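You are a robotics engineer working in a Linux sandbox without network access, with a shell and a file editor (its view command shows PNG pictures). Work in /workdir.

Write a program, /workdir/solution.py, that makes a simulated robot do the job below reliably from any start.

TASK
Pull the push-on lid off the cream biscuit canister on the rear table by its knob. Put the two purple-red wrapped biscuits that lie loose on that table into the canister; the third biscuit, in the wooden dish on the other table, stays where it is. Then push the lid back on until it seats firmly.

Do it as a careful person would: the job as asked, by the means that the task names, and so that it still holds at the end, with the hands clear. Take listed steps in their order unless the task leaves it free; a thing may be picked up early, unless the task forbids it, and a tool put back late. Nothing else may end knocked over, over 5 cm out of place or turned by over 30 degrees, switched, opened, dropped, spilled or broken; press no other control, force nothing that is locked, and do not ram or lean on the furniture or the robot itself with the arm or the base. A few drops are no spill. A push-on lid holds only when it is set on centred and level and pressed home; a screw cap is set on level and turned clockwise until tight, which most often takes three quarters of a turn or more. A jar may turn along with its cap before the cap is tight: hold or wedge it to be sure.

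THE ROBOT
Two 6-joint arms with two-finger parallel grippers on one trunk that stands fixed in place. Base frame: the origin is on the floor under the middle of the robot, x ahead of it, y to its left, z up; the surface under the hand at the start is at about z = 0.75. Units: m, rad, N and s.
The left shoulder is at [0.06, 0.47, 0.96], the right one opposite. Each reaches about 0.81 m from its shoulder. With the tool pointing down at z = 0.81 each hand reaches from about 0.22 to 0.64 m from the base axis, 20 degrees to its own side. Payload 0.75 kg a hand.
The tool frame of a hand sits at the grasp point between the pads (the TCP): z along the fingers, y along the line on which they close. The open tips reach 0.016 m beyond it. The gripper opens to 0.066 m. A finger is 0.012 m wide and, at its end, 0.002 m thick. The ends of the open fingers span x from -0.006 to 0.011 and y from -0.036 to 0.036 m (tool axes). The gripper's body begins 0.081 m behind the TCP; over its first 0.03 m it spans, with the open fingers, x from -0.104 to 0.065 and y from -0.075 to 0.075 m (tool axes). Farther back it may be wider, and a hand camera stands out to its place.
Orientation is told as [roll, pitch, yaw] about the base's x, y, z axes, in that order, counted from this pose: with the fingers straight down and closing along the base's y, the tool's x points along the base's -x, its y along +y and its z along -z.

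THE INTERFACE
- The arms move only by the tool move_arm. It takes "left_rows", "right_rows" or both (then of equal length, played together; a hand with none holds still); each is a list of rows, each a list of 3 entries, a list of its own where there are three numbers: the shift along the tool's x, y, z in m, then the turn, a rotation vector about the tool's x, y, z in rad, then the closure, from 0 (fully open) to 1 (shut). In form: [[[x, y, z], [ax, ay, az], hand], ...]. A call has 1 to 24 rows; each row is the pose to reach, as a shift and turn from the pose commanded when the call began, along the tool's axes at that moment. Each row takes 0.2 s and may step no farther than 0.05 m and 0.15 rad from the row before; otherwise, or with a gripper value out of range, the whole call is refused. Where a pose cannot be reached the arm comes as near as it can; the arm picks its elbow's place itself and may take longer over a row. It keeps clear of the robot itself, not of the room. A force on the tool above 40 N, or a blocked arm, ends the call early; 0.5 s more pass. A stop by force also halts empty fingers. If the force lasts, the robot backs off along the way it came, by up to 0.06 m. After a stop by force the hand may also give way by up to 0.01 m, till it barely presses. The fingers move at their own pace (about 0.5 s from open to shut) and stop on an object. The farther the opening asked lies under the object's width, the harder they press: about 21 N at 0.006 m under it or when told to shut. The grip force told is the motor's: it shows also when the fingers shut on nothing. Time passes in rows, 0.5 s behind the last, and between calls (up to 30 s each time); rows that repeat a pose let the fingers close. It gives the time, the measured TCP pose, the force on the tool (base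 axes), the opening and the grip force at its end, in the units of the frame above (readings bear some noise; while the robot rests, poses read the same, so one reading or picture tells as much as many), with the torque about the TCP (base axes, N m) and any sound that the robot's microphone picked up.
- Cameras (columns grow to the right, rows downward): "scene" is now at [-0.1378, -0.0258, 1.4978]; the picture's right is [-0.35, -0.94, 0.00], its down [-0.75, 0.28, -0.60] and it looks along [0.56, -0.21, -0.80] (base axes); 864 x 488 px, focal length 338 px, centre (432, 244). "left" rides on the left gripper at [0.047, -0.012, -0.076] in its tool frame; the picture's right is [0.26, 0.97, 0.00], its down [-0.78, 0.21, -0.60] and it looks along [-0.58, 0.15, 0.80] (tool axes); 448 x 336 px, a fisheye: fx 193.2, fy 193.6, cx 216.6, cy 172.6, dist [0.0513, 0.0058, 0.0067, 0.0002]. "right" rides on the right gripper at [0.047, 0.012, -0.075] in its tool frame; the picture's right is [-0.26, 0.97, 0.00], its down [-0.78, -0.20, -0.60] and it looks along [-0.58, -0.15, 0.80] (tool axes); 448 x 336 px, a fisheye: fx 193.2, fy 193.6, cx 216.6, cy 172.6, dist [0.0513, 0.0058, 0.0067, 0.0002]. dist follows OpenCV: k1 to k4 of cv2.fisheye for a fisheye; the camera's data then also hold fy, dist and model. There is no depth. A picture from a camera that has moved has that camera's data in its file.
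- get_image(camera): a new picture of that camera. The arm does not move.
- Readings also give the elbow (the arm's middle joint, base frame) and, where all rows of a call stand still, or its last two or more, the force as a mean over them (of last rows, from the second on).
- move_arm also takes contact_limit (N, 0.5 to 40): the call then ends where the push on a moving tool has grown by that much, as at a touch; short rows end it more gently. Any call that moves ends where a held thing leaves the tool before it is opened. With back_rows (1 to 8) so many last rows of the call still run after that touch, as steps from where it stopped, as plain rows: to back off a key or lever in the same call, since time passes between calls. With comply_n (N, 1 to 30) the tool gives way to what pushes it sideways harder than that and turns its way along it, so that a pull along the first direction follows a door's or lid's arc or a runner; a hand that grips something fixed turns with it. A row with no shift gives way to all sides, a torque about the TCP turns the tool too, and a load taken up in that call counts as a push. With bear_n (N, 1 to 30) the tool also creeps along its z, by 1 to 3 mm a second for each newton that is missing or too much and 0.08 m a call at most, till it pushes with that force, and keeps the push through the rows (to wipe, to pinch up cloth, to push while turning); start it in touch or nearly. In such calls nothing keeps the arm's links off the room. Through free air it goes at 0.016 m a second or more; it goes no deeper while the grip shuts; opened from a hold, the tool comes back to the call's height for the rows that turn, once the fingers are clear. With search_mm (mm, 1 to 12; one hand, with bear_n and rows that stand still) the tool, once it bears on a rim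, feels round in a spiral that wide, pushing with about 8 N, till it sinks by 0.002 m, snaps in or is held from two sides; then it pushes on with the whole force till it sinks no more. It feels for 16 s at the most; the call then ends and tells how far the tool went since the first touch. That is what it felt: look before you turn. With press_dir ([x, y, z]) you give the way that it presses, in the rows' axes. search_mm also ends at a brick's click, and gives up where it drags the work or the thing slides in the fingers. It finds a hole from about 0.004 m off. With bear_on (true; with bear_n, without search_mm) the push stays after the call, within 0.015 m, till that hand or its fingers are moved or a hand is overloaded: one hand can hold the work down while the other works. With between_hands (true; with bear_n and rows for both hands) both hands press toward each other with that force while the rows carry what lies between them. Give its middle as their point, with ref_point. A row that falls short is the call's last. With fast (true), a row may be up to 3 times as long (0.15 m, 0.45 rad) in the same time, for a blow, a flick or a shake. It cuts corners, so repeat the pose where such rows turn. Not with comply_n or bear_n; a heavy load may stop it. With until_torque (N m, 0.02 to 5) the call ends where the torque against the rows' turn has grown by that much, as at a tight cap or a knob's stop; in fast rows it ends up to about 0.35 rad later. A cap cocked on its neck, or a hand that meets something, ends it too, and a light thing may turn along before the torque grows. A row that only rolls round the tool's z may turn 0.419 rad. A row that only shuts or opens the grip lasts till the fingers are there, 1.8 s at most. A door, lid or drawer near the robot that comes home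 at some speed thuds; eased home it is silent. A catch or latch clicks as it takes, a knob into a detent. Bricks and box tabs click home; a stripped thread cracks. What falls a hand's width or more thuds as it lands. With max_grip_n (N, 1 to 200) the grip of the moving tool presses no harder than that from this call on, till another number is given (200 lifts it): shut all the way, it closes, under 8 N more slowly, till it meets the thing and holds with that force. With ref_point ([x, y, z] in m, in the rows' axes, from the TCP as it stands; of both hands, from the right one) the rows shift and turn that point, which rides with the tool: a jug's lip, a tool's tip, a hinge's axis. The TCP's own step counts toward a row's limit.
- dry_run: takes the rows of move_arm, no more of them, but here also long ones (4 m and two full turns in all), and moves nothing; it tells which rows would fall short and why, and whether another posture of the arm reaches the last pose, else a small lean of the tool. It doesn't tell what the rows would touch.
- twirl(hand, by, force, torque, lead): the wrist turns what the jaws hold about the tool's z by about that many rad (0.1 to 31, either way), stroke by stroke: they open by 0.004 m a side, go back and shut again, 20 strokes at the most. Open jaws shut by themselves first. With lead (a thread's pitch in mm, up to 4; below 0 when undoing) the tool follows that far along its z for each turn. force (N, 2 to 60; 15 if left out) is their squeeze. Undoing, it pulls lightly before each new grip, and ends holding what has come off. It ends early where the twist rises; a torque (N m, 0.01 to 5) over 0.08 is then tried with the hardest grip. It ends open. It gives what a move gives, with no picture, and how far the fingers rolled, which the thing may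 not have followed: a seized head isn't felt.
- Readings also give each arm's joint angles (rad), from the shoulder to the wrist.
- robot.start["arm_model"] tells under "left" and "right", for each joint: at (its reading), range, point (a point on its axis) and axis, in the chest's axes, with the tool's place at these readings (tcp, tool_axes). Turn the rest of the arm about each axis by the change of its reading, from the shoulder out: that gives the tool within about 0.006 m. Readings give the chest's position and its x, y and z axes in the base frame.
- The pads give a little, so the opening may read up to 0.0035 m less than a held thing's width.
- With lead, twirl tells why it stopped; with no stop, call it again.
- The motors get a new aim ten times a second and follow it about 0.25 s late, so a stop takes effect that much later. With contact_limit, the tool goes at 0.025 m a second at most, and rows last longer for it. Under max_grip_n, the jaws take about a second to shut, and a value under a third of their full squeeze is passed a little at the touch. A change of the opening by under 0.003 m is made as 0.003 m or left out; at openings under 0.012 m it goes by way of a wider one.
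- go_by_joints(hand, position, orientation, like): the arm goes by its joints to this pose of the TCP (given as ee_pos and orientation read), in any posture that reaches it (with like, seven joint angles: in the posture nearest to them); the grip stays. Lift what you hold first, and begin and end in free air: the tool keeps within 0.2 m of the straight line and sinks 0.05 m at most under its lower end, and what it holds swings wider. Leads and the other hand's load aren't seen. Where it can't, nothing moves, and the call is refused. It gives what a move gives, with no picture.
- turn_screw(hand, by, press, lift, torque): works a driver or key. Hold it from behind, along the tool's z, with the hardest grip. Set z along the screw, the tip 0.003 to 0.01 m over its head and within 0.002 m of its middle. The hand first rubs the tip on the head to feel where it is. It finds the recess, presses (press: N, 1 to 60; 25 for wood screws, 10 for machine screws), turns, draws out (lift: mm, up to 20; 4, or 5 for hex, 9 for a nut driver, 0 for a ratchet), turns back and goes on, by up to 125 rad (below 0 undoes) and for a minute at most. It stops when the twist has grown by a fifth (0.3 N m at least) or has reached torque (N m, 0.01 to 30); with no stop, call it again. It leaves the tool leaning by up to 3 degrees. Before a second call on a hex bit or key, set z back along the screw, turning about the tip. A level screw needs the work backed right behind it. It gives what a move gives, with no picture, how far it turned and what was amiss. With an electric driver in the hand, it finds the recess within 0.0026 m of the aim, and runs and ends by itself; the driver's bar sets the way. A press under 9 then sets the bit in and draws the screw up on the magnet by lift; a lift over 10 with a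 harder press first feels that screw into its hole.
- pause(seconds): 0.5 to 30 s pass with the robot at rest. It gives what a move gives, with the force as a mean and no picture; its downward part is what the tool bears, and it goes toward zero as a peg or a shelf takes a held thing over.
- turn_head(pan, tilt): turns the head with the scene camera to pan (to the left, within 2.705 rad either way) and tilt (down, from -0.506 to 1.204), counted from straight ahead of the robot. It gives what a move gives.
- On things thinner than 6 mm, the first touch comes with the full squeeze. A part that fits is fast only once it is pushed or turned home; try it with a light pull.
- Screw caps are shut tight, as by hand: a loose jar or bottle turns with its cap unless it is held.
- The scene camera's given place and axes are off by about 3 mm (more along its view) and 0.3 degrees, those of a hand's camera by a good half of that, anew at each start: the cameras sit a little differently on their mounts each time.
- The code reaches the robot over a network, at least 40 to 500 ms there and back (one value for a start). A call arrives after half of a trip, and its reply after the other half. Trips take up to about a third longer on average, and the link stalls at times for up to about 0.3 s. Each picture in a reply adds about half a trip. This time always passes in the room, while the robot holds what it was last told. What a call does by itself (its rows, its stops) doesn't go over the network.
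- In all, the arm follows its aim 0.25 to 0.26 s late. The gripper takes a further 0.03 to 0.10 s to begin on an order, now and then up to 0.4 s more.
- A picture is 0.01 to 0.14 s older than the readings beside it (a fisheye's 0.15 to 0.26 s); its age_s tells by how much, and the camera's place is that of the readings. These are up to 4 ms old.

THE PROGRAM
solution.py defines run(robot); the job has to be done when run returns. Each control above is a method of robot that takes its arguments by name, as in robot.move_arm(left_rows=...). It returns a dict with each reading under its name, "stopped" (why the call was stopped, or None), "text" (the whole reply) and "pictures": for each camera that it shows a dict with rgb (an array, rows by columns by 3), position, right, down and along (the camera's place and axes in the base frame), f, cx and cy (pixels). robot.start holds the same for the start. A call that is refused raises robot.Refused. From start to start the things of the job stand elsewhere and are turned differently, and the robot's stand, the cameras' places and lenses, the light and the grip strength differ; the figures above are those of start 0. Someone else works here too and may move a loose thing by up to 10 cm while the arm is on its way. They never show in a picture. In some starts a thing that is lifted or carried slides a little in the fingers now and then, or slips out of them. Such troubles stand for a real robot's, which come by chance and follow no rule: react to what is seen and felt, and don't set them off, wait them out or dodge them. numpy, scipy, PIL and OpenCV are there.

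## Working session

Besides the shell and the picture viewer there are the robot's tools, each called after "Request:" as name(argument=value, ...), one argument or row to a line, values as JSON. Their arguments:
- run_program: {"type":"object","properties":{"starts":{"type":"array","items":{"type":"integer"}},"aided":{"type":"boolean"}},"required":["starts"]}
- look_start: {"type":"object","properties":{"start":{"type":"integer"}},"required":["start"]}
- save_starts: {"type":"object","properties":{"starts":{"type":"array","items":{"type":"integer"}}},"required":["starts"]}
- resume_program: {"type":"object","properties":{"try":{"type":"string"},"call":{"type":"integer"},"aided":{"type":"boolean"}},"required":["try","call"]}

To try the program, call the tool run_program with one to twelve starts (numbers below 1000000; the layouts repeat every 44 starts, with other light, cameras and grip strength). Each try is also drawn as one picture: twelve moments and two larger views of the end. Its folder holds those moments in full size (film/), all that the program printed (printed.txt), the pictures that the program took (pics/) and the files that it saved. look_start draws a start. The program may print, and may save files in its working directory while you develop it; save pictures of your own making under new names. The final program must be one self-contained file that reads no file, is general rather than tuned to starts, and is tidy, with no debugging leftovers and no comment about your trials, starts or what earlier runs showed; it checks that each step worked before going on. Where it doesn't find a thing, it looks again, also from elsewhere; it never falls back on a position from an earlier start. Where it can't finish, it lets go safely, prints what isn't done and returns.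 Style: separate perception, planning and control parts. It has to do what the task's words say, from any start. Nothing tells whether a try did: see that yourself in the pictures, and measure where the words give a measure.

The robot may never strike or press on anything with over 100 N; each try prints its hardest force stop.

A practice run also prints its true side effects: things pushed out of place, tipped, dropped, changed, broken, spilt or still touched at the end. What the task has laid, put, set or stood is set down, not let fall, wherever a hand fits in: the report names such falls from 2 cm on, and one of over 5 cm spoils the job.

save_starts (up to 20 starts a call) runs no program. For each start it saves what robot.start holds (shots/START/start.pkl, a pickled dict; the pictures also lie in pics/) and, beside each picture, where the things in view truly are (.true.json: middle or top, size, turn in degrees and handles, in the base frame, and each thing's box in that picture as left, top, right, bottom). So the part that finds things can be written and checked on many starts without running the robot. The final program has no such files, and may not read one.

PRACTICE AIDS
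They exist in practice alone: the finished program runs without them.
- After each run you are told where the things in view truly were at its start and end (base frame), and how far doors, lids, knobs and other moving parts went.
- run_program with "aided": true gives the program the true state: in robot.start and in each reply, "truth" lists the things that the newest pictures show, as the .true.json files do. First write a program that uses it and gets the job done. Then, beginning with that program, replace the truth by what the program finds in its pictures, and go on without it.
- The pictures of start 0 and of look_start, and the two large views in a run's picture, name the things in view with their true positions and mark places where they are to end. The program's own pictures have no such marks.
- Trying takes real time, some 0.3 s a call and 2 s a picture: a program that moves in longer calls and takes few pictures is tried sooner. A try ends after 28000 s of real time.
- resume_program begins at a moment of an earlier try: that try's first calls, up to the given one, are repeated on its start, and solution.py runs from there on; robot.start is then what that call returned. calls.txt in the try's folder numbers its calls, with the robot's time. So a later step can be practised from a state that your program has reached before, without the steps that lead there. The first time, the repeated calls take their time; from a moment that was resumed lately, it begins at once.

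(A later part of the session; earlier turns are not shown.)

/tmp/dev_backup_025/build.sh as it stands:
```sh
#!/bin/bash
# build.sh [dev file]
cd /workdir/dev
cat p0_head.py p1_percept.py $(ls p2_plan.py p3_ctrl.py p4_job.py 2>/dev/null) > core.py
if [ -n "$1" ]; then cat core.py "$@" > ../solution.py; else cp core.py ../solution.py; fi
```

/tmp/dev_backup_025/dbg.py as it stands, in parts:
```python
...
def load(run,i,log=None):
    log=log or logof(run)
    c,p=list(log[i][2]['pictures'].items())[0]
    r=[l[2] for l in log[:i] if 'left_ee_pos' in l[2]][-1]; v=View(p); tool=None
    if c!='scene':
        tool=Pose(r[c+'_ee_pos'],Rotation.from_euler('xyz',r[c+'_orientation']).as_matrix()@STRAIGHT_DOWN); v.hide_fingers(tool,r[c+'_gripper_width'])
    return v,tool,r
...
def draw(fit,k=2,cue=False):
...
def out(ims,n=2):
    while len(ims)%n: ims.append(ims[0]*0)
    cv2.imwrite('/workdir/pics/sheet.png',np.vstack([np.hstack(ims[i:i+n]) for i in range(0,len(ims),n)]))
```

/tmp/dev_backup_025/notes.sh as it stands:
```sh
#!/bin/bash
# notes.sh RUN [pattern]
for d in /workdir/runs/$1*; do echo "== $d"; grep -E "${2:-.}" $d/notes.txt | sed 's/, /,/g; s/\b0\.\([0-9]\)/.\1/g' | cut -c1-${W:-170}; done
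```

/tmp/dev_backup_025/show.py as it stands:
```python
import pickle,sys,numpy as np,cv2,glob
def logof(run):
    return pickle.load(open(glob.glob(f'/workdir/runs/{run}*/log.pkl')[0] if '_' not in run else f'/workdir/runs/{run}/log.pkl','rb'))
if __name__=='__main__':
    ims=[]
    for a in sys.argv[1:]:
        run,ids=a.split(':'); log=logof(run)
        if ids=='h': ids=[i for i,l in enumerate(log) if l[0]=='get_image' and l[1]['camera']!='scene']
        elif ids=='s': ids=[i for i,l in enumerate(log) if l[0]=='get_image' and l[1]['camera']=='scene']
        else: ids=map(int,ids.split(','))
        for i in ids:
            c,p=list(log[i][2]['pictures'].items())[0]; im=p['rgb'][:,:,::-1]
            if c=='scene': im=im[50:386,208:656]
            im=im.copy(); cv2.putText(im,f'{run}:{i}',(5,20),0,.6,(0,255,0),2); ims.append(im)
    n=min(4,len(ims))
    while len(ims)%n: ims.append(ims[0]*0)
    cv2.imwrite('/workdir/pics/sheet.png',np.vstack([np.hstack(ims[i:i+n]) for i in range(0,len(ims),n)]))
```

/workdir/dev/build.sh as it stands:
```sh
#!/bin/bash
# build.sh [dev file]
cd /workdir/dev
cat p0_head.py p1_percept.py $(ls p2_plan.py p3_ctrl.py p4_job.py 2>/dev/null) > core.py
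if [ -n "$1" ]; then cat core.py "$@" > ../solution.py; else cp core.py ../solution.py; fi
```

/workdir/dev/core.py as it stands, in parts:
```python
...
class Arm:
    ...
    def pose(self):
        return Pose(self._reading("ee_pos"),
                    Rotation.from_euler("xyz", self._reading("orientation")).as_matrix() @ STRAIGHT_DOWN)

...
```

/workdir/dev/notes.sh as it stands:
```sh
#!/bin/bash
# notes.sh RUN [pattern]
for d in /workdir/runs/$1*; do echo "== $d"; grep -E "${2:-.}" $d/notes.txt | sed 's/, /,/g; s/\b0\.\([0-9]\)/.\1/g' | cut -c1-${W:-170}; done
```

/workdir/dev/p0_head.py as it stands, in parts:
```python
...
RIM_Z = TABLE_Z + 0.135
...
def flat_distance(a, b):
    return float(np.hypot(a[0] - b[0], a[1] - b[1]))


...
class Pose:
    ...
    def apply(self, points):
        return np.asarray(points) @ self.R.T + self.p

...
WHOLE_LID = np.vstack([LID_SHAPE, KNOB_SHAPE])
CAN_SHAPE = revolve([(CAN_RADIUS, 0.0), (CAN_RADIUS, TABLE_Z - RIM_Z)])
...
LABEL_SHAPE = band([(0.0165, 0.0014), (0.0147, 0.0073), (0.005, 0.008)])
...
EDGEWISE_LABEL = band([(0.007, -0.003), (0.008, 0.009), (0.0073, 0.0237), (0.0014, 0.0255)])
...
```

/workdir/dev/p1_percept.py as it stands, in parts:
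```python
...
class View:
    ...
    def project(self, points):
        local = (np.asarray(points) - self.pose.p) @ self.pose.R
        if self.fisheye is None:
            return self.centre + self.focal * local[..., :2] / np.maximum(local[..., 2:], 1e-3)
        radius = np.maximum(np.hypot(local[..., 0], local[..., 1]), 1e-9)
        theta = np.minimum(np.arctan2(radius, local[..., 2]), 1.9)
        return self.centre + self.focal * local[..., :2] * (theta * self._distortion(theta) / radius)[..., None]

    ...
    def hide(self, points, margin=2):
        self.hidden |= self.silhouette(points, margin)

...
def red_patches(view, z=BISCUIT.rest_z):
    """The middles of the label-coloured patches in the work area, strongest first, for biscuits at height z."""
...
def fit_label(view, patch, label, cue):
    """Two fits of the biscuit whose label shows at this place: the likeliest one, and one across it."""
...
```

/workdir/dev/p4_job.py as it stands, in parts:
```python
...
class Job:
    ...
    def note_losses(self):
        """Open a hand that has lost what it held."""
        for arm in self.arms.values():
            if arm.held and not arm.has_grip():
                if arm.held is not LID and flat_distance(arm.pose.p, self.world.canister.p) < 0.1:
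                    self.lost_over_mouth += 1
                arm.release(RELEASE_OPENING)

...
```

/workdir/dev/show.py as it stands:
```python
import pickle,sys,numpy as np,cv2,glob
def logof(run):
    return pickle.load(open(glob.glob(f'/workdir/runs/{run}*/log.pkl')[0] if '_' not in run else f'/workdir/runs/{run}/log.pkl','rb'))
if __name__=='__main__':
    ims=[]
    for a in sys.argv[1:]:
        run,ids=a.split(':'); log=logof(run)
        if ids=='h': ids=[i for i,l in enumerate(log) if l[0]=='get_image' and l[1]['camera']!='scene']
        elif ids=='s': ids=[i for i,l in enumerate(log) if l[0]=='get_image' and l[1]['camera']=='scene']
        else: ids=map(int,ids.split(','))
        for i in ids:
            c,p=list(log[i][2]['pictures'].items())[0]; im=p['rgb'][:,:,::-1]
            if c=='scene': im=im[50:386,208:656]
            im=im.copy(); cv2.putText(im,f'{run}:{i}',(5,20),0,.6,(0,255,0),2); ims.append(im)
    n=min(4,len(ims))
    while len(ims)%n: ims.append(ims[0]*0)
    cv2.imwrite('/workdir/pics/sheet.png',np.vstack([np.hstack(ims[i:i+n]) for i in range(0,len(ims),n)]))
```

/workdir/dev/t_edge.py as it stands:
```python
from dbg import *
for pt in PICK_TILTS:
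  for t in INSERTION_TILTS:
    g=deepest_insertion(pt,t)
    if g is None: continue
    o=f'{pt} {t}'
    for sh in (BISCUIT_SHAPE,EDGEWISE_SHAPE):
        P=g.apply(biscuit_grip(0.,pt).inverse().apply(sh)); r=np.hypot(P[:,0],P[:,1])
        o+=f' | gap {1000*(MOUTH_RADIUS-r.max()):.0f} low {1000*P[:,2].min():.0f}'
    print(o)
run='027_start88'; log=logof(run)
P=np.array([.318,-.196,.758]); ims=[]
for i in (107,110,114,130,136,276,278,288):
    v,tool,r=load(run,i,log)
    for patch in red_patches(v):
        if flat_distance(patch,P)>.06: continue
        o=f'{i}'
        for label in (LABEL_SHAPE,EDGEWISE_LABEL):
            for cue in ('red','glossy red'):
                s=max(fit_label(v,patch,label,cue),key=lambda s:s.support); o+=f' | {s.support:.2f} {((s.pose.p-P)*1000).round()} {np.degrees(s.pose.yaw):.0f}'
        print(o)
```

```bash
cd /workdir/dev; sed -i 's/^EDGEWISE_LABEL = .*/EDGEWISE_LABEL = band([(0.0068, 0.020), (0.006, 0.0237), (0.0014, 0.0255)])/' p0_head.py; ./build.sh dwrap.py; python t_edge.py | tail -9; grep -E "find_biscuits|SETBACK" ../runs/027_start88/notes.txt | cut -c1-170 | head -20
```

```text
0.8 0.9 | gap 10 low -77 | gap 13 low -79
107 | 0.47 [ 2. -8.  0.] 145 | 0.47 [ 2. -8.  0.] 145 | 1.00 [-4.  5.  0.] 146 | 0.99 [-4.  5.  0.] 146
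110 | 0.41 [-9. 12.  0.] 143 | 0.41 [-9. 12.  0.] 143 | 0.99 [-6. 11. 10.] 143 | 1.00 [-6. 11. 10.] 143
114 | 0.90 [ 10. -11.   1.] 151 | 0.90 [ 10. -11.   1.] 151 | 0.74 [-3. 10.  1.] 66 | 0.74 [-3. 10.  1.] 66
130 | 0.51 [-23.   4.   0.] 54 | 0.51 [-23.   4.   0.] 54 | 1.00 [-8. 14. 11.] 144 | 1.00 [-8. 14. 11.] 144
136 | 0.50 [ 4. 20. -3.] 151 | 0.49 [ 4. 20. -3.] 151 | 0.91 [ 2. 14.  3.] 143 | 0.93 [ 1. 13.  4.] 143
276 | 0.40 [-6.  6.  0.] 143 | 0.40 [-6.  6.  1.] 143 | 1.00 [-6.  5.  7.] 142 | 0.99 [-6.  6.  7.] 143
278 | 0.45 [-7.  7.  1.] 143 | 0.45 [-7.  6.  2.] 143 | 0.93 [-6.  8.  4.] 142 | 0.94 [-6.  8.  4.] 142
288 | 0.90 [ 10. -11.   1.] 150 | 0.90 [ 10. -11.   1.] 150 | 0.76 [-3. 10.  0.] 67 | 0.76 [-3. 10.  0.] 67
 20 find_biscuits S [ 0.3086 -0.1899  0.758 ] tilt[0. 0.] yaw133 sup1.00 seen1.00 | [0.35   0.1963 0.758 ] tilt[0. 0.] yaw1 sup1.00 seen1.00
 49 find_biscuits S [ 0.3086 -0.19    0.758 ] tilt[0. 0.] yaw133 sup1.00 seen1.00 | [0.3503 0.1962 0.758 ] tilt[0. 0.] yaw1 sup1.00 seen1.00
 54 find_biscuits H [0.3455 0.1678 0.7613] tilt[2.4 1. ] yaw-3 sup1.00 seen1.00
 56 find_biscuits H [0.3431 0.1695 0.7595] tilt[3.7 0.1] yaw-3 sup0.86 seen1.00
 88 find_biscuits S [ 0.3085 -0.1899  0.758 ] tilt[0. 0.] yaw133 sup1.00 seen1.00
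 94 find_biscuits H [ 0.311  -0.1869  0.762 ] tilt[-0.2  0.6] yaw131 sup0.80 seen1.00
 96 find_biscuits H [ 0.3125 -0.1912  0.7639] tilt[ 1.8 -0.8] yaw132 sup1.00 seen1.00
101 SETBACK the right arm was stopped (stopped in row 5 (right hand): the held thing left the tool; the commanded pose is now the measured one)
107 find_biscuits S 
110 find_biscuits H 
114 find_biscuits H 
117 find_biscuits H 
120 find_biscuits H 
123 find_biscuits H 
126 find_biscuits H 
130 find_biscuits H 
133 find_biscuits H 
136 find_biscuits H 
139 find_biscuits H 
139 SETBACK a biscuit is not in sight
```

```bash
cd /workdir/dev; cat > t_edge4.py <<'E'
from dbg import *
run='027_start88'; log=logof(run)
P=np.array([.318,-.196,.758]); ims=[]
for i in (107,110,130,276):
    v,tool,r=load(run,i,log)
    for patch in red_patches(v):
        if flat_distance(patch,P)>.06: continue
        s=max(fit_label(v,patch,EDGEWISE_LABEL,'red'),key=lambda s:s.support)
        im=draw((v,[(EDGEWISE_LABEL,'red',.04,80)],s),6)
        c=(v.project(s.pose.p+[0,0,.02])*6).astype(int)
        im=cv2.copyMakeBorder(im,300,300,300,300,0)[c[1]+50:c[1]+550,c[0]+50:c[0]+550]
        ims.append(im); print(i,s.pose.p,np.degrees(s.pose.axis),s.support)
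print([t for t in log[107][2]['truth'] if 'wrapped' in t['name']])
out(ims)
E
python t_edge4.py
```

```text
107 [ 0.314 -0.191  0.758] [ 0.      0.     57.2958] 1.0
110 [ 0.3115 -0.185   0.7678] [-0.1462  0.1058 57.2955] 0.9875
130 [ 0.3095 -0.1822  0.7691] [ 0.3923  0.2096 57.2941] 1.0
276 [ 0.3121 -0.1905  0.7649] [-0.7647  0.8692 57.2841] 1.0
[{'name': 'wrapped biscuit', 'centre': [0.318, -0.196, 0.767], 'size': [0.094, 0.034, 0.016], 'yaw': -35.0, 'tilt': 90, 'foot_top_z': [0.75, 0.784]}, {'name': 'wrapped biscuit', 'centre': [0.333, 0.04, 0.769], 'size': [0.094, 0.034, 0.016], 'yaw': -16.0, 'tilt': 12, 'foot_top_z': [0.752, 0.787]}]
```

View /workdir/pics/sheet.png

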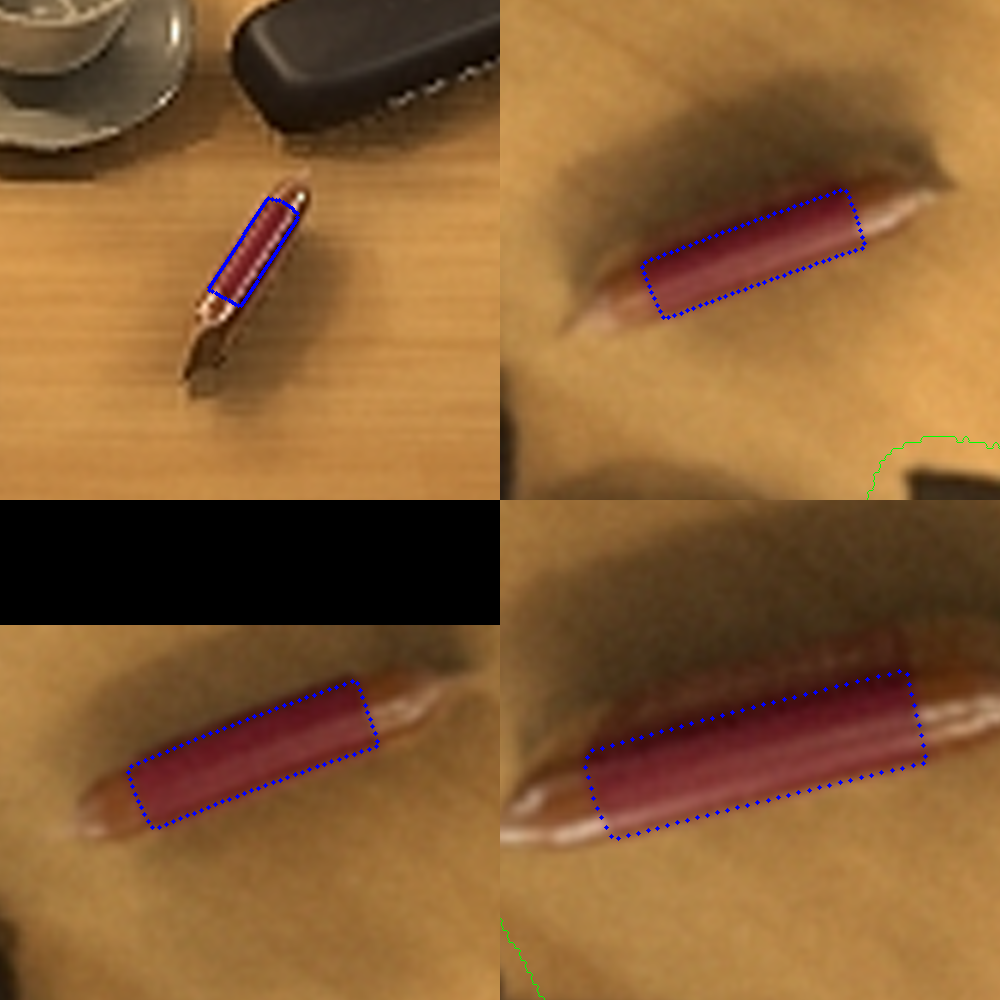

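```bash
cd /workdir/dev; cat > t_edge5.py <<'E'
from dbg import *
import glob,os
from multiprocessing import Pool
def one(d):
    run=os.path.basename(d); log=logof(run); R=[]
    if 'truth' not in log[0][2]: return R
    ids=[int(l[:3]) for l in open(d+'/notes.txt') if 'find_biscuits' in l]
    for i in sorted(set(ids))[:14]:
        th=[t for l in log[max(0,i-3):i+1] for t in l[2].get('truth',[]) if 'wrapped' in t['name']]
        v,_,_=load(run,i,log)
        can=[t['centre'] for l in log[:i+1] for t in l[2].get('truth',[]) if t['name']=='biscuit canister'][-1]
        if v.fisheye is None: v.hide(Pose([can[0],can[1],RIM_Z]).apply(np.vstack([CAN_SHAPE,WHOLE_LID])),2)
        for p in red_patches(v):
            dist=min([flat_distance(p,t['centre']) for t in th],default=1)
            f=lambda L:max([s.support for cue in ('red','glossy red') for s in fit_label(v,p,L,cue) if s.seen>.25],default=0)
            R.append(('S' if v.fisheye is None else 'H',dist<.06,round(f(LABEL_SHAPE),2),round(f(EDGEWISE_LABEL),2),run[4:],i,p[:2].round(2).tolist()))
    return R
if __name__=='__main__':
    R=sum(Pool(2).map(one,sorted(sum([glob.glob(f'../runs/{r}*') for r in sys.argv[1].split(',')],[]))),[])
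    import pickle; pickle.dump(R,open('/tmp/edge5.pkl','wb'))
    for c in 'SH':
        F=[r for r in R if r[0]==c and not r[1]]; T=[r for r in R if r[0]==c and r[1]]
        print(c,'false',len(F)); print(' flat',[r[2:] for r in sorted(F,key=lambda r:-r[2])[:5]]); print(' edge',[r[2:] for r in sorted(F,key=lambda r:-r[3])[:8]])
        print(c,'true',len(T),'edge wins',[r[2:] for r in T if r[2]<=.8 and r[3]>r[2] and r[3]>.5])
E
timeout 570 python t_edge5.py 024,023
```

```text
S false 0
 flat []
 edge []
S true 106 edge wins []
H false 8
 flat [(np.float64(1.0), np.float64(0.54), 'start47', 97, [0.37, -0.19]), (np.float64(1.0), np.float64(0.49), 'start47', 99, [0.38, -0.2]), (np.float64(0.94), np.float64(1.0), 'start58', 41, [0.41, -0.1]), (np.float64(0.86), np.float64(0.72), 'start58', 43, [0.41, -0.11]), (np.float64(0.66), 0, 'start63', 82, [0.26, -0.28])]
 edge [(np.float64(0.94), np.float64(1.0), 'start58', 41, [0.41, -0.1]), (np.float64(0.86), np.float64(0.72), 'start58', 43, [0.41, -0.11]), (np.float64(1.0), np.float64(0.54), 'start47', 97, [0.37, -0.19]), (np.float64(1.0), np.float64(0.49), 'start47', 99, [0.38, -0.2]), (np.float64(0.61), np.float64(0.39), 'start56', 59, [0.31, -0.54]), (np.float64(0.27), np.float64(0.14), 'start52', 115, [0.32, -0.0]), (np.float64(0.54), 0, 'start52', 82, [0.18, -0.2]), (np.float64(0.66), 0, 'start63', 82, [0.26, -0.28])]
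H true 151 edge wins [(np.float64(0.48), np.float64(0.88), 'start46', 79, [0.39, -0.16])]
```

```bash
cd /workdir/dev; cat > t_edge6.py <<'E'
from dbg import *
ims=[]
for run,i,P in (('024_start58',41,(.41,-.1)),('023_start46',79,(.39,-.16)),('024_start56',59,(.31,-.54)),('024_start63',82,(.26,-.28))):
    log=logof(run); v,tool,r=load(run,i,log)
    print(run,i,[(t['centre'],t['tilt']) for l in log[i-3:i+1] for t in l[2].get('truth',[]) if 'wrapped' in t['name']][-3:])
    p=min(red_patches(v),key=lambda p:flat_distance(p,P))
    s=max([s for c in ('red','glossy red') for s in fit_label(v,p,EDGEWISE_LABEL,c)],key=lambda s:s.support)
    ims.append(draw((v,[(EDGEWISE_LABEL,'red',.04,80)],s),1))
out(ims)
E
python t_edge6.py
```

```text
024_start58 41 [([0.435, -0.017, 0.758], 0), ([0.465, -0.298, 0.758], 0), ([0.435, -0.017, 0.758], 0)]
023_start46 79 [([0.357, 0.111, 0.758], 0), ([0.375, -0.182, 0.758], 0), ([0.357, 0.111, 0.758], 0)]
024_start56 59 [([0.593, 0.098, 0.758], 0), ([0.454, -0.284, 0.758], 0), ([0.593, 0.098, 0.758], 0)]
024_start63 82 [([0.551, -0.011, 0.77], 167), ([0.48, -0.186, 0.758], 0), ([0.551, -0.011, 0.77], 167)]
```

View /workdir/pics/sheet.png

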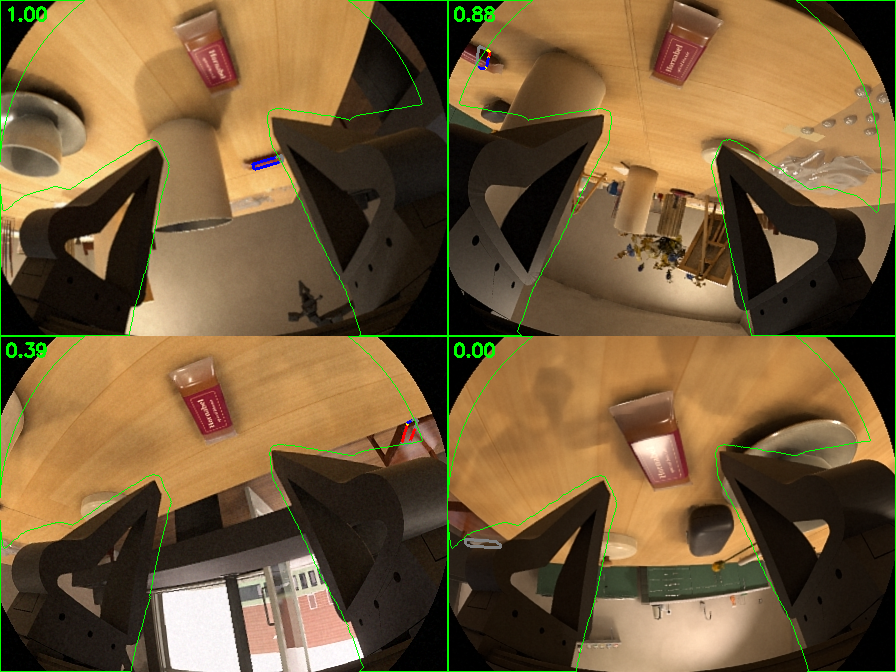

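```bash
cd /workdir/dev; ./build.sh dwrap.py; sed -n 96,110p ../runs/027_start88/calls.txt | cut -c1-150
```

```text
96 170.1 s get_image
97 171.8 s move_arm
98 173.7 s move_arm
99 175.2 s move_arm
100 177.1 s move_arm
101 179.3 s move_arm
102 180.8 s move_arm
103 182.8 s move_arm
104 183.7 s go_by_joints
105 189.2 s move_arm
106 191.1 s move_arm
107 191.3 s get_image
108 195.8 s move_arm
109 197.2 s move_arm
110 197.4 s get_image
```

Request:
resume_program(
  try="runs/027_start88",
  call=102,
  aided=true,
)

```text
start 88: the program ran to its end; ended at 938 s after 427 calls; force stops 0; side effects: none; picture: runs/028_start88/film.png
truly, at the start (base frame, m): biscuit canister middle [0.333, 0.039, 0.817], turned 61.0 degrees; wrapped biscuit middle [0.313, -0.195, 0.758], turned -47.0 degrees; wrapped biscuit middle [0.356, 0.191, 0.758], turned -179.0 degrees; lid middle [0.333, 0.039, 0.893], turned 61.0 degrees; coffee cup middle [0.453, -0.133, 0.783], turned -55.0 degrees; saucer middle [0.446, -0.123, 0.76], turned 90.0 degrees; glasses case lid middle [0.438, -0.278, 0.779], turned to -0.0 degrees (shut 0.0, open 95.0); glasses case middle [0.438, -0.278, 0.759], turned 114.0 degrees; glass pebble middle [0.226, 0.335, 0.753], turned -110.0 degrees
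truly, at the end (base frame, m): biscuit canister middle [0.333, 0.04, 0.817], turned 61.0 degrees; wrapped biscuit middle [0.333, 0.04, 0.787], turned 21.0 degrees; wrapped biscuit middle [0.333, 0.04, 0.769], turned -16.0 degrees; plastic wrapping film middle [0.458, 0.48, 0.754], its own corners [[0.619, 0.426, 0.758], [0.542, 0.63, 0.754], [0.304, 0.524, 0.762], [0.375, 0.371, 0.782]], 90% lying open; glasses case lid middle [0.438, -0.278, 0.779], turned to -0.0 degrees (shut 0.0, open 95.0); glasses case middle [0.438, -0.278, 0.759], turned 114.0 degrees; lid middle [0.56, 0.327, 0.772], turned 106.0 degrees
truly, parts that move: glasses case lid turns from 0 (shut) to 95 (open) degrees: -0 at the start, -0 to -0 on the way, -0 at the end
Setback: a biscuit is not in sight.
Setback: a biscuit is not in sight.
Setback: a biscuit is not in sight.
Setback: a biscuit is not in sight.
Setback: a biscuit is not in sight.
Setback: a biscuit is not in sight.
Setback: a biscuit is not in sight.
Setback: a biscuit is not in sight.
Setback: a biscuit is not in sight.
Setback: a biscuit is not in sight.
Setback: a biscuit is not in sight.
Setback: a biscuit is not in sight.
Not done: 1 of the biscuits did not get into the canister, and the lid has not been pushed home over both biscuits.
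END lid[ 227.  287. -121.] t0 can[0.333, 0.04, 0.817] t0 [[0.333, 0.04, 0.787], [0.333, 0.04, 0.769]]
```

```bash
cd /workdir/dev; W=200 ./notes.sh 028 | head -32
```

```text
== /workdir/runs/028_start88
  0 > survey bis[.333,.04,.817]t0 lid[.56,.327,.772]t0 wra[.318,-.196,.767]t90 wra[.333,.04,.769]t12
  6 find_mouth S [.3266 .0444 .885 ] tilt[0. 0.] yaw0 sup1.00 seen1.00
  6 find_lid S None
  6 find_lid S [.5502 .3312 .764 ] tilt[0. 0.] yaw0 sup0.94 seen1.00
  6 find_biscuits S [ .3142 -.1912  .758 ] tilt[0. 0.] yaw145 sup1.00 seen1.00
  6 > pick_biscuit bis[.333,.04,.817]t0 lid[.56,.327,.772]t0 wra[.318,-.196,.767]t90 wra[.333,.04,.769]t12
 12 find_biscuits H [ .3183 -.1902  .7678] tilt[-.2  .1] yaw144 sup1.00 seen1.00
 14 find_biscuits H [ .3189 -.193   .766 ] tilt[-1.1  .5] yaw143 sup1.00 seen1.00
 17 grip .0149 bis[.333,.04,.817]t0 lid[.56,.327,.772]t0 wra[.318,-.196,.767]t89 wra[.333,.04,.769]t12
 18 > put_down bis[.333,.04,.817]t0 lid[.56,.327,.772]t0 wra[.318,-.195,.799]t89 wra[.333,.04,.769]t12
 26 lower True sunk [-2.3  .2  8.2] bis[.333,.04,.817]t0 lid[.56,.327,.772]t0 wra[.382,-.427,.767]t89 wra[.333,.04,.769]t12
 28 > survey bis[.333,.04,.817]t0 lid[.56,.327,.772]t0 wra[.382,-.428,.767]t90 wra[.333,.04,.769]t12
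 30 find_mouth S [.3265 .0444 .885 ] tilt[0. 0.] yaw0 sup1.00 seen1.00
 30 find_lid S None
 30 find_lid S [.5502 .3312 .764 ] tilt[0. 0.] yaw0 sup0.94 seen1.00
 30 find_biscuits S [ .3771 -.4222  .758 ] tilt[0. 0.] yaw95 sup0.99 seen1.00
 30 > pick_biscuit bis[.333,.04,.817]t0 lid[.56,.327,.772]t0 wra[.382,-.428,.767]t90 wra[.333,.04,.769]t12
 35 find_biscuits H [ .3882 -.4317  .7578] tilt[.1 .4] yaw91 sup1.00 seen1.00
 37 find_biscuits H [ .3871 -.4269  .7549] tilt[-.1  2. ] yaw91 sup1.00 seen1.00
 40 grip .015 bis[.333,.04,.817]t0 lid[.56,.327,.772]t0 wra[.386,-.427,.767]t88 wra[.333,.04,.769]t12
 41 > insert bis[.333,.04,.817]t0 lid[.56,.327,.772]t0 wra[.386,-.427,.795]t88 wra[.333,.04,.769]t12
 46 find_mouth H [.3328 .049  .8959] tilt[ .6 -1.4] yaw0 sup0.99 seen0.78
 48 fit_mouth_arc [.3293 .0493 .8937] tilt[ .7 -1.4] yaw0 sup0.42 seen0.12 d[-3.3  .1  0. ]
 57 lower False sunk [ .3 -0.  90.7] bis[.333,.04,.817]t0 lid[.56,.327,.772]t0 wra[.334,.044,.882]t90 wra[.333,.04,.769]t12
 58 fit_mouth_arc [.3315 .0456 .8921] tilt[ .9 -1.9] yaw0 sup1.00 seen0.46 d[-2.2 -1.5 -1.6]
 62 lower False sunk [-1.3 -.3 34.1] bis[.333,.04,.817]t0 lid[.56,.327,.772]t0 wra[.333,.043,.847]t90 wra[.333,.04,.769]t12
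 65 > survey bis[.333,.04,.817]t0 lid[.56,.327,.772]t0 wra[.333,.04,.787]t167 wra[.333,.04,.769]t12
 68 find_mouth S [.3266 .0445 .885 ] tilt[0. 0.] yaw0 sup1.00 seen1.00
 68 find_lid S None
 68 find_lid S [.5502 .3312 .764 ] tilt[0. 0.] yaw0 sup0.94 seen1.00
 68 find_biscuits S 
```

```bash
cd /workdir/dev; sed -i 's/flat_distance(arm.pose.p, self.world.canister.p) < 0.1:/flat_distance(arm.pose.p, self.world.canister.p) < 0.15:/' p4_job.py; ./build.sh dwrap.py; rm -rf /tmp/dev_backup_028; mkdir /tmp/dev_backup_028; cp p*.py /tmp/dev_backup_028; python -c "import ast;ast.parse(open('../solution.py').read())"; df -h /workdir | tail -1
```

```text
/dev/vda        252G  6.0G   76G   8% /
```

Request:
run_program(
  starts=[89,90,91,92,93,94,95,96,97,99,101,102],
  aided=true,
)

```text
start 89: the program ran to its end; ended at 258 s after 148 calls; force stops 0; side effects: none; picture: runs/029_start89/film.png
truly, at the start (base frame, m): biscuit canister middle [0.357, 0.026, 0.817], turned -76.0 degrees; wrapped biscuit middle [0.273, -0.167, 0.758], turned 87.0 degrees; wrapped biscuit middle [0.467, 0.143, 0.758], turned 33.0 degrees; lid middle [0.357, 0.026, 0.893], turned -76.0 degrees
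truly, at the end (base frame, m): biscuit canister middle [0.356, 0.028, 0.817], turned -77.0 degrees; wrapped biscuit middle [0.355, 0.028, 0.77], turned -79.0 degrees; wrapped biscuit middle [0.351, 0.022, 0.795], turned -21.0 degrees; plastic wrapping film middle [0.508, 0.43, 0.754], its own corners [[0.67, 0.376, 0.758], [0.592, 0.579, 0.754], [0.354, 0.474, 0.762], [0.425, 0.321, 0.782]], 90% lying open; glasses case lid middle [0.575, -0.328, 0.779], turned to -0.0 degrees (shut 0.0, open 95.0)
truly, parts that move: glasses case lid turns from 0 (shut) to 95 (open) degrees: -0 at the start, -0 to -0 on the way, -0 at the end
Done: both biscuits are in the canister, and the lid has snapped home.
END unseen bis[0.356, 0.028, 0.817]t0 wra[0.355, 0.028, 0.77]t14 wra[0.351, 0.022, 0.795]t35 [[0.355, 0.028, 0.77], [0.351, 0.022, 0.795]]

start 90: the program ran to its end; ended at 324 s after 179 calls; force stops 0; side effects: none; picture: runs/029_start90/film.png
truly, at the start (base frame, m): biscuit canister middle [0.432, -0.034, 0.817], turned 93.0 degrees; wrapped biscuit middle [0.375, -0.182, 0.758], turned 40.0 degrees; wrapped biscuit middle [0.359, 0.114, 0.758], turned 167.0 degrees; lid middle [0.432, -0.034, 0.893], turned 93.0 degrees; coffee cup middle [0.59, -0.183, 0.783], turned -55.0 degrees; glasses case lid middle [0.574, -0.328, 0.779], turned to -0.0 degrees (shut 0.0, open 95.0); saucer middle [0.583, -0.173, 0.76], turned 90.0 degrees; glasses case middle [0.574, -0.328, 0.759], turned 114.0 degrees
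truly, at the end (base frame, m): biscuit canister middle [0.432, -0.035, 0.817], turned 92.0 degrees; plastic wrapping film middle [0.558, 0.43, 0.754], its own corners [[0.72, 0.376, 0.758], [0.642, 0.579, 0.754], [0.404, 0.474, 0.762], [0.475, 0.321, 0.782]], 90% lying open; glasses case lid middle [0.574, -0.328, 0.779], turned to -0.0 degrees (shut 0.0, open 95.0)
truly, parts that move: glasses case lid turns from 0 (shut) to 95 (open) degrees: -0 at the start, -0 to -0 on the way, -0 at the end
Done: both biscuits are in the canister, and the lid has snapped home.
END unseen bis[0.432, -0.035, 0.817]t0 wra[0.432, -0.035, 0.788]t14 wra[0.432, -0.035, 0.77]t13 [[0.432, -0.035, 0.788], [0.432, -0.035, 0.77]]

start 91: the program ran to its end; ended at 282 s after 156 calls; force stops 0; side effects: none; picture: runs/029_start91/film.png
truly, at the start (base frame, m): biscuit canister middle [0.553, 0.015, 0.817], turned -113.0 degrees; wrapped biscuit middle [0.338, -0.137, 0.758], turned 63.0 degrees; wrapped biscuit middle [0.454, 0.219, 0.758], turned 20.0 degrees; lid middle [0.553, 0.015, 0.893], turned -113.0 degrees
truly, at the end (base frame, m): biscuit canister middle [0.542, 0.038, 0.817], turned -111.0 degrees; wrapped biscuit middle [0.573, 0.033, 0.8], turned -9.0 degrees; wrapped biscuit middle [0.622, -0.089, 0.758], turned 113.0 degrees; lid middle [0.455, -0.438, 0.772], turned 161.0 degrees; plastic wrapping film middle [0.508, 0.48, 0.754], its own corners [[0.669, 0.426, 0.758], [0.592, 0.63, 0.754], [0.354, 0.524, 0.762], [0.425, 0.371, 0.782]], 90% lying open
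truly, parts that move: glasses case lid turns from 0 (shut) to 95 (open) degrees: -0 at the start, -0 to -0 on the way, -0 at the end
Setback: no way was found to take a biscuit.
Setback: no way was found to take a biscuit.
Setback: no way was found to take a biscuit.
Setback: no way was found to take a biscuit.
Setback: no way was found to take a biscuit.
Setback: no way was found to take a biscuit.
Setback: no way was found to take a biscuit.
Setback: no way was found to take a biscuit.
Setback: no way was found to take a biscuit.
Setback: no way was found to take a biscuit.
Setback: no way was found to take a biscuit.
Setback: no way was found to take a biscuit.
Not done: 1 of the biscuits did not get into the canister, and the lid has not been pushed home over both biscuits.
END lid[ -87. -476. -121.] t0 can[0.542, 0.038, 0.817] t0 [[0.573, 0.033, 0.8], [0.622, -0.089, 0.758]]

start 92: the program ran to its end; ended at 252 s after 156 calls; force stops 0; side effects: none; picture: runs/029_start92/film.png
truly, at the start (base frame, m): biscuit canister middle [0.553, 0.009, 0.817], turned -119.0 degrees; wrapped biscuit middle [0.438, -0.112, 0.758], turned 153.0 degrees; wrapped biscuit middle [0.485, 0.126, 0.758], turned -173.0 degrees; lid middle [0.553, 0.009, 0.893], turned -119.0 degrees
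truly, at the end (base frame, m): biscuit canister middle [0.553, 0.01, 0.817], turned -120.0 degrees; wrapped biscuit middle [0.553, 0.01, 0.77], turned 137.0 degrees; plastic wrapping film middle [0.508, 0.48, 0.754], its own corners [[0.67, 0.426, 0.758], [0.592, 0.629, 0.754], [0.354, 0.524, 0.762], [0.425, 0.371, 0.782]], 90% lying open
truly, parts that move: glasses case lid turns from 0 (shut) to 95 (open) degrees: -0 at the start, -0 to -0 on the way, -0 at the end
Done: both biscuits are in the canister, and the lid has snapped home.
END unseen bis[0.553, 0.01, 0.817]t0 wra[0.553, 0.01, 0.77]t167 [[0.553, 0.01, 0.77]]

start 93: the program ran to its end; ended at 305 s after 182 calls; force stops 0; side effects: none; picture: runs/029_start93/film.png
truly, at the start (base frame, m): biscuit canister middle [0.531, 0.191, 0.817], turned 132.0 degrees; wrapped biscuit middle [0.392, -0.045, 0.758], turned 65.0 degrees; wrapped biscuit middle [0.454, 0.365, 0.758], turned -30.0 degrees; lid middle [0.531, 0.191, 0.893], turned 132.0 degrees; coffee cup middle [0.598, -0.01, 0.783], turned -55.0 degrees; glasses case lid middle [0.583, -0.155, 0.779], turned to -0.0 degrees (shut 0.0, open 95.0); saucer middle [0.591, 0.0, 0.76], turned 90.0 degrees
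truly, at the end (base frame, m): biscuit canister middle [0.531, 0.192, 0.817], turned 132.0 degrees; plastic wrapping film middle [0.458, 0.53, 0.754], its own corners [[0.62, 0.476, 0.758], [0.542, 0.679, 0.754], [0.304, 0.574, 0.762], [0.375, 0.421, 0.782]], 90% lying open; lid middle [0.531, 0.192, 0.893], turned 132.0 degrees
truly, parts that move: glasses case lid turns from 0 (shut) to 95 (open) degrees: -0 at the start, -0 to -0 on the way, -0 at the end
Done: both biscuits are in the canister, and the lid has snapped home.
END lid[0. 0. 0.] t0 can[0.531, 0.192, 0.817] t0 [[0.531, 0.192, 0.77], [0.531, 0.192, 0.787]]

start 94: the program ran to its end; ended at 331 s after 165 calls; force stops 0; side effects: biscuit tin/cap is still touched; picture: runs/029_start94/film.png
truly, at the start (base frame, m): biscuit canister middle [0.428, 0.155, 0.817], turned -175.0 degrees; wrapped biscuit middle [0.369, -0.053, 0.758], turned 54.0 degrees; wrapped biscuit middle [0.608, 0.282, 0.758], turned -31.0 degrees; lid middle [0.428, 0.155, 0.893], turned -175.0 degrees; plastic wrapping film middle [0.508, 0.48, 0.754], its own corners [[0.669, 0.426, 0.758], [0.592, 0.63, 0.754], [0.354, 0.524, 0.762], [0.425, 0.371, 0.782]], 90% lying open
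truly, at the end (base frame, m): biscuit canister middle [0.428, 0.156, 0.817], turned -175.0 degrees; wrapped biscuit middle [0.428, 0.156, 0.769], turned 5.0 degrees; wrapped biscuit middle [0.428, 0.156, 0.787], turned 174.0 degrees; lid middle [0.341, 0.021, 1.007], turned 179.0 degrees; coffee cup middle [0.648, -0.061, 0.783], turned -55.0 degrees; saucer middle [0.641, -0.051, 0.76], turned 90.0 degrees; plastic wrapping film middle [0.508, 0.48, 0.754], its own corners [[0.669, 0.426, 0.758], [0.592, 0.63, 0.754], [0.354, 0.524, 0.762], [0.425, 0.371, 0.782]], 90% lying open; glasses case lid middle [0.633, -0.205, 0.779], turned to -0.0 degrees (shut 0.0, open 95.0)
truly, parts that move: glasses case lid turns from 0 (shut) to 95 (open) degrees: -0 at the start, -0 to -0 on the way, -0 at the end
Setback: the lid did not slip over the rim.
Setback: go_by_joints was refused (it found no way there; nothing moved).
Setback: go_by_joints was refused (it found no way there; nothing moved).
Setback: go_by_joints was refused (it found no way there; nothing moved).
Setback: go_by_joints was refused (it found no way there; nothing moved).
Setback: go_by_joints was refused (it found no way there; nothing moved).
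Setback: go_by_joints was refused (it found no way there; nothing moved).
Setback: go_by_joints was refused (it found no way there; nothing moved).
Setback: go_by_joints was refused (it found no way there; nothing moved).
Setback: go_by_joints was refused (it found no way there; nothing moved).
Setback: go_by_joints was refused (it found no way there; nothing moved).
Setback: go_by_joints was refused (it found no way there; nothing moved).
Not done: the lid has not been pushed home over both biscuits.
END lid[ -86. -135.  112.] t15 can[0.428, 0.156, 0.817] t0 [[0.428, 0.156, 0.769], [0.428, 0.156, 0.787]]

start 95: the program ran to its end; ended at 304 s after 152 calls; force stops 0; side effects: none; picture: runs/029_start95/film.png
truly, at the start (base frame, m): biscuit canister middle [0.431, 0.036, 0.817], turned -60.0 degrees; wrapped biscuit middle [0.353, -0.133, 0.758], turned 118.0 degrees; wrapped biscuit middle [0.353, 0.173, 0.758], turned 156.0 degrees; lid middle [0.431, 0.036, 0.893], turned -60.0 degrees
truly, at the end (base frame, m): biscuit canister middle [0.431, 0.037, 0.817], turned -60.0 degrees; plastic wrapping film middle [0.508, 0.48, 0.754], its own corners [[0.67, 0.426, 0.758], [0.592, 0.629, 0.754], [0.354, 0.524, 0.762], [0.425, 0.371, 0.782]], 90% lying open
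truly, parts that move: glasses case lid turns from 0 (shut) to 95 (open) degrees: -0 at the start, -0 to -0 on the way, -0 at the end
Done: both biscuits are in the canister, and the lid has snapped home.
END unseen bis[0.431, 0.037, 0.817]t0 wra[0.43, 0.038, 0.77]t14 wra[0.431, 0.037, 0.788]t14 [[0.43, 0.038, 0.77], [0.431, 0.037, 0.788]]

start 96: the program ran to its end; ended at 378 s after 208 calls; force stops 0; side effects: none; picture: runs/029_start96/film.png
truly, at the start (base frame, m): biscuit canister middle [0.379, 0.121, 0.817], turned -121.0 degrees; wrapped biscuit middle [0.344, -0.116, 0.758], turned -81.0 degrees; wrapped biscuit middle [0.387, 0.291, 0.758], turned 134.0 degrees; lid middle [0.379, 0.121, 0.893], turned -121.0 degrees; coffee cup middle [0.454, -0.083, 0.783], turned -55.0 degrees; saucer middle [0.447, -0.073, 0.76], turned 90.0 degrees; glasses case lid middle [0.439, -0.228, 0.779], turned to -0.0 degrees (shut 0.0, open 95.0); glasses case middle [0.439, -0.228, 0.759], turned 114.0 degrees
truly, at the end (base frame, m): biscuit canister middle [0.377, 0.121, 0.817], turned -120.0 degrees; plastic wrapping film middle [0.458, 0.53, 0.754], its own corners [[0.62, 0.476, 0.758], [0.542, 0.679, 0.754], [0.304, 0.574, 0.762], [0.375, 0.421, 0.782]], 90% lying open; lid middle [0.377, 0.121, 0.893], turned -120.0 degrees
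truly, parts that move: glasses case lid turns from 0 (shut) to 95 (open) degrees: -0 at the start, -0 to -0 on the way, -0 at the end
Done: both biscuits are in the canister, and the lid has snapped home.
END lid[0. 0. 0.] t0 can[0.377, 0.121, 0.817] t0 [[0.375, 0.137, 0.792], [0.377, 0.121, 0.77]]

start 97: the program ran to its end; ended at 300 s after 151 calls; force stops 0; side effects: none; picture: runs/029_start97/film.png
truly, at the start (base frame, m): biscuit canister middle [0.541, -0.133, 0.817], turned -164.0 degrees; wrapped biscuit middle [0.407, -0.156, 0.758], turned 98.0 degrees; wrapped biscuit middle [0.521, 0.066, 0.758], turned 53.0 degrees; lid middle [0.541, -0.133, 0.893], turned -164.0 degrees; coffee cup middle [0.598, -0.291, 0.783], turned -55.0 degrees; saucer middle [0.591, -0.281, 0.76], turned 90.0 degrees; glasses case lid middle [0.583, -0.436, 0.779], turned to -0.0 degrees (shut 0.0, open 95.0); glasses case middle [0.583, -0.436, 0.759], turned 114.0 degrees
truly, at the end (base frame, m): biscuit canister middle [0.538, -0.135, 0.817], turned -167.0 degrees; wrapped biscuit middle [0.538, -0.135, 0.769], turned -116.0 degrees; wrapped biscuit middle [0.538, -0.135, 0.786], turned -118.0 degrees; plastic wrapping film middle [0.458, 0.48, 0.754], its own corners [[0.62, 0.426, 0.758], [0.542, 0.629, 0.754], [0.304, 0.524, 0.762], [0.375, 0.371, 0.782]], 90% lying open; glasses case lid middle [0.583, -0.436, 0.779], turned to -0.0 degrees (shut 0.0, open 95.0); glasses case middle [0.583, -0.436, 0.759], turned 114.0 degrees
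truly, parts that move: glasses case lid turns from 0 (shut) to 95 (open) degrees: -0 at the start, -0 to -0 on the way, -0 at the end
Done: both biscuits are in the canister, and the lid has snapped home.
END unseen bis[0.538, -0.135, 0.817]t0 wra[0.538, -0.135, 0.769]t12 wra[0.538, -0.135, 0.786]t13 [[0.538, -0.135, 0.769], [0.538, -0.135, 0.786]]

start 99: the program ran to its end; ended at 265 s after 153 calls; force stops 0; side effects: none; picture: runs/029_start99/film.png
truly, at the start (base frame, m): biscuit canister middle [0.474, 0.036, 0.817], turned -109.0 degrees; wrapped biscuit middle [0.425, -0.201, 0.758], turned -66.0 degrees; wrapped biscuit middle [0.495, 0.201, 0.758], turned 107.0 degrees; lid middle [0.474, 0.036, 0.893], turned -109.0 degrees; coffee cup middle [0.613, -0.133, 0.783], turned -55.0 degrees
truly, at the end (base frame, m): biscuit canister middle [0.476, 0.035, 0.817], turned -109.0 degrees; wrapped biscuit middle [0.471, 0.05, 0.792], turned -85.0 degrees; wrapped biscuit middle [0.475, 0.035, 0.77], turned -5.0 degrees; plastic wrapping film middle [0.508, 0.48, 0.754], its own corners [[0.67, 0.426, 0.758], [0.592, 0.629, 0.754], [0.354, 0.524, 0.762], [0.425, 0.371, 0.782]], 90% lying open
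truly, parts that move: glasses case lid turns from 0 (shut) to 95 (open) degrees: -0 at the start, -0 to -0 on the way, -0 at the end
Done: both biscuits are in the canister, and the lid has snapped home.
END unseen bis[0.476, 0.035, 0.817]t0 wra[0.471, 0.05, 0.792]t127 wra[0.475, 0.035, 0.77]t13 [[0.471, 0.05, 0.792], [0.475, 0.035, 0.77]]

start 101: the program ran to its end; ended at 258 s after 153 calls; force stops 0; side effects: none; picture: runs/029_start101/film.png
truly, at the start (base frame, m): biscuit canister middle [0.413, 0.005, 0.817], turned -120.0 degrees; wrapped biscuit middle [0.291, -0.175, 0.758], turned 100.0 degrees; wrapped biscuit middle [0.375, 0.164, 0.758], turned 98.0 degrees; lid middle [0.413, 0.005, 0.893], turned -120.0 degrees; coffee cup middle [0.491, -0.183, 0.783], turned -55.0 degrees; saucer middle [0.484, -0.173, 0.76], turned 90.0 degrees; glasses case lid middle [0.475, -0.328, 0.779], turned to -0.0 degrees (shut 0.0, open 95.0); glasses case middle [0.475, -0.328, 0.759], turned 114.0 degrees
truly, at the end (base frame, m): biscuit canister middle [0.415, 0.003, 0.817], turned -119.0 degrees; wrapped biscuit middle [0.415, 0.003, 0.769], turned -93.0 degrees; wrapped biscuit middle [0.415, 0.003, 0.789], turned 3.0 degrees; glasses case lid middle [0.475, -0.328, 0.779], turned to -0.0 degrees (shut 0.0, open 95.0); plastic wrapping film middle [0.508, 0.43, 0.754], its own corners [[0.67, 0.376, 0.758], [0.592, 0.579, 0.754], [0.354, 0.474, 0.762], [0.425, 0.321, 0.782]], 90% lying open; glasses case middle [0.475, -0.328, 0.759], turned 114.0 degrees
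truly, parts that move: glasses case lid turns from 0 (shut) to 95 (open) degrees: -0 at the start, -0 to -0 on the way, -0 at the end
Done: both biscuits are in the canister, and the lid has snapped home.
END unseen bis[0.415, 0.003, 0.817]t0 wra[0.415, 0.003, 0.769]t12 wra[0.415, 0.003, 0.789]t15 [[0.415, 0.003, 0.769], [0.415, 0.003, 0.789]]

start 102: the program ran to its end; ended at 289 s after 150 calls; force stops 0; side effects: none; picture: runs/029_start102/film.png
truly, at the start (base frame, m): biscuit canister middle [0.551, -0.176, 0.817], turned 172.0 degrees; wrapped biscuit middle [0.465, -0.298, 0.758], turned 92.0 degrees; wrapped biscuit middle [0.435, -0.017, 0.758], turned 179.0 degrees; lid middle [0.551, -0.176, 0.893], turned 172.0 degrees; coffee cup middle [0.698, -0.342, 0.783], turned -55.0 degrees; saucer middle [0.691, -0.332, 0.76], turned 90.0 degrees; glasses case lid middle [0.683, -0.487, 0.779], turned to -0.0 degrees (shut 0.0, open 95.0)
truly, at the end (base frame, m): biscuit canister middle [0.55, -0.177, 0.817], turned 172.0 degrees; wrapped biscuit middle [0.551, -0.177, 0.787], turned -115.0 degrees; wrapped biscuit middle [0.55, -0.177, 0.771], turned 76.0 degrees; lid middle [0.55, -0.177, 0.893], turned 175.0 degrees; plastic wrapping film middle [0.558, 0.43, 0.754], its own corners [[0.72, 0.376, 0.758], [0.642, 0.579, 0.754], [0.404, 0.474, 0.762], [0.475, 0.321, 0.782]], 90% lying open
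truly, parts that move: glasses case lid turns from 0 (shut) to 95 (open) degrees: -0 at the start, -0 to -0 on the way, -0 at the end
Done: both biscuits are in the canister, and the lid has snapped home.
END lid[0. 0. 0.] t0 can[0.55, -0.177, 0.817] t0 [[0.551, -0.177, 0.787], [0.55, -0.177, 0.771]]
```

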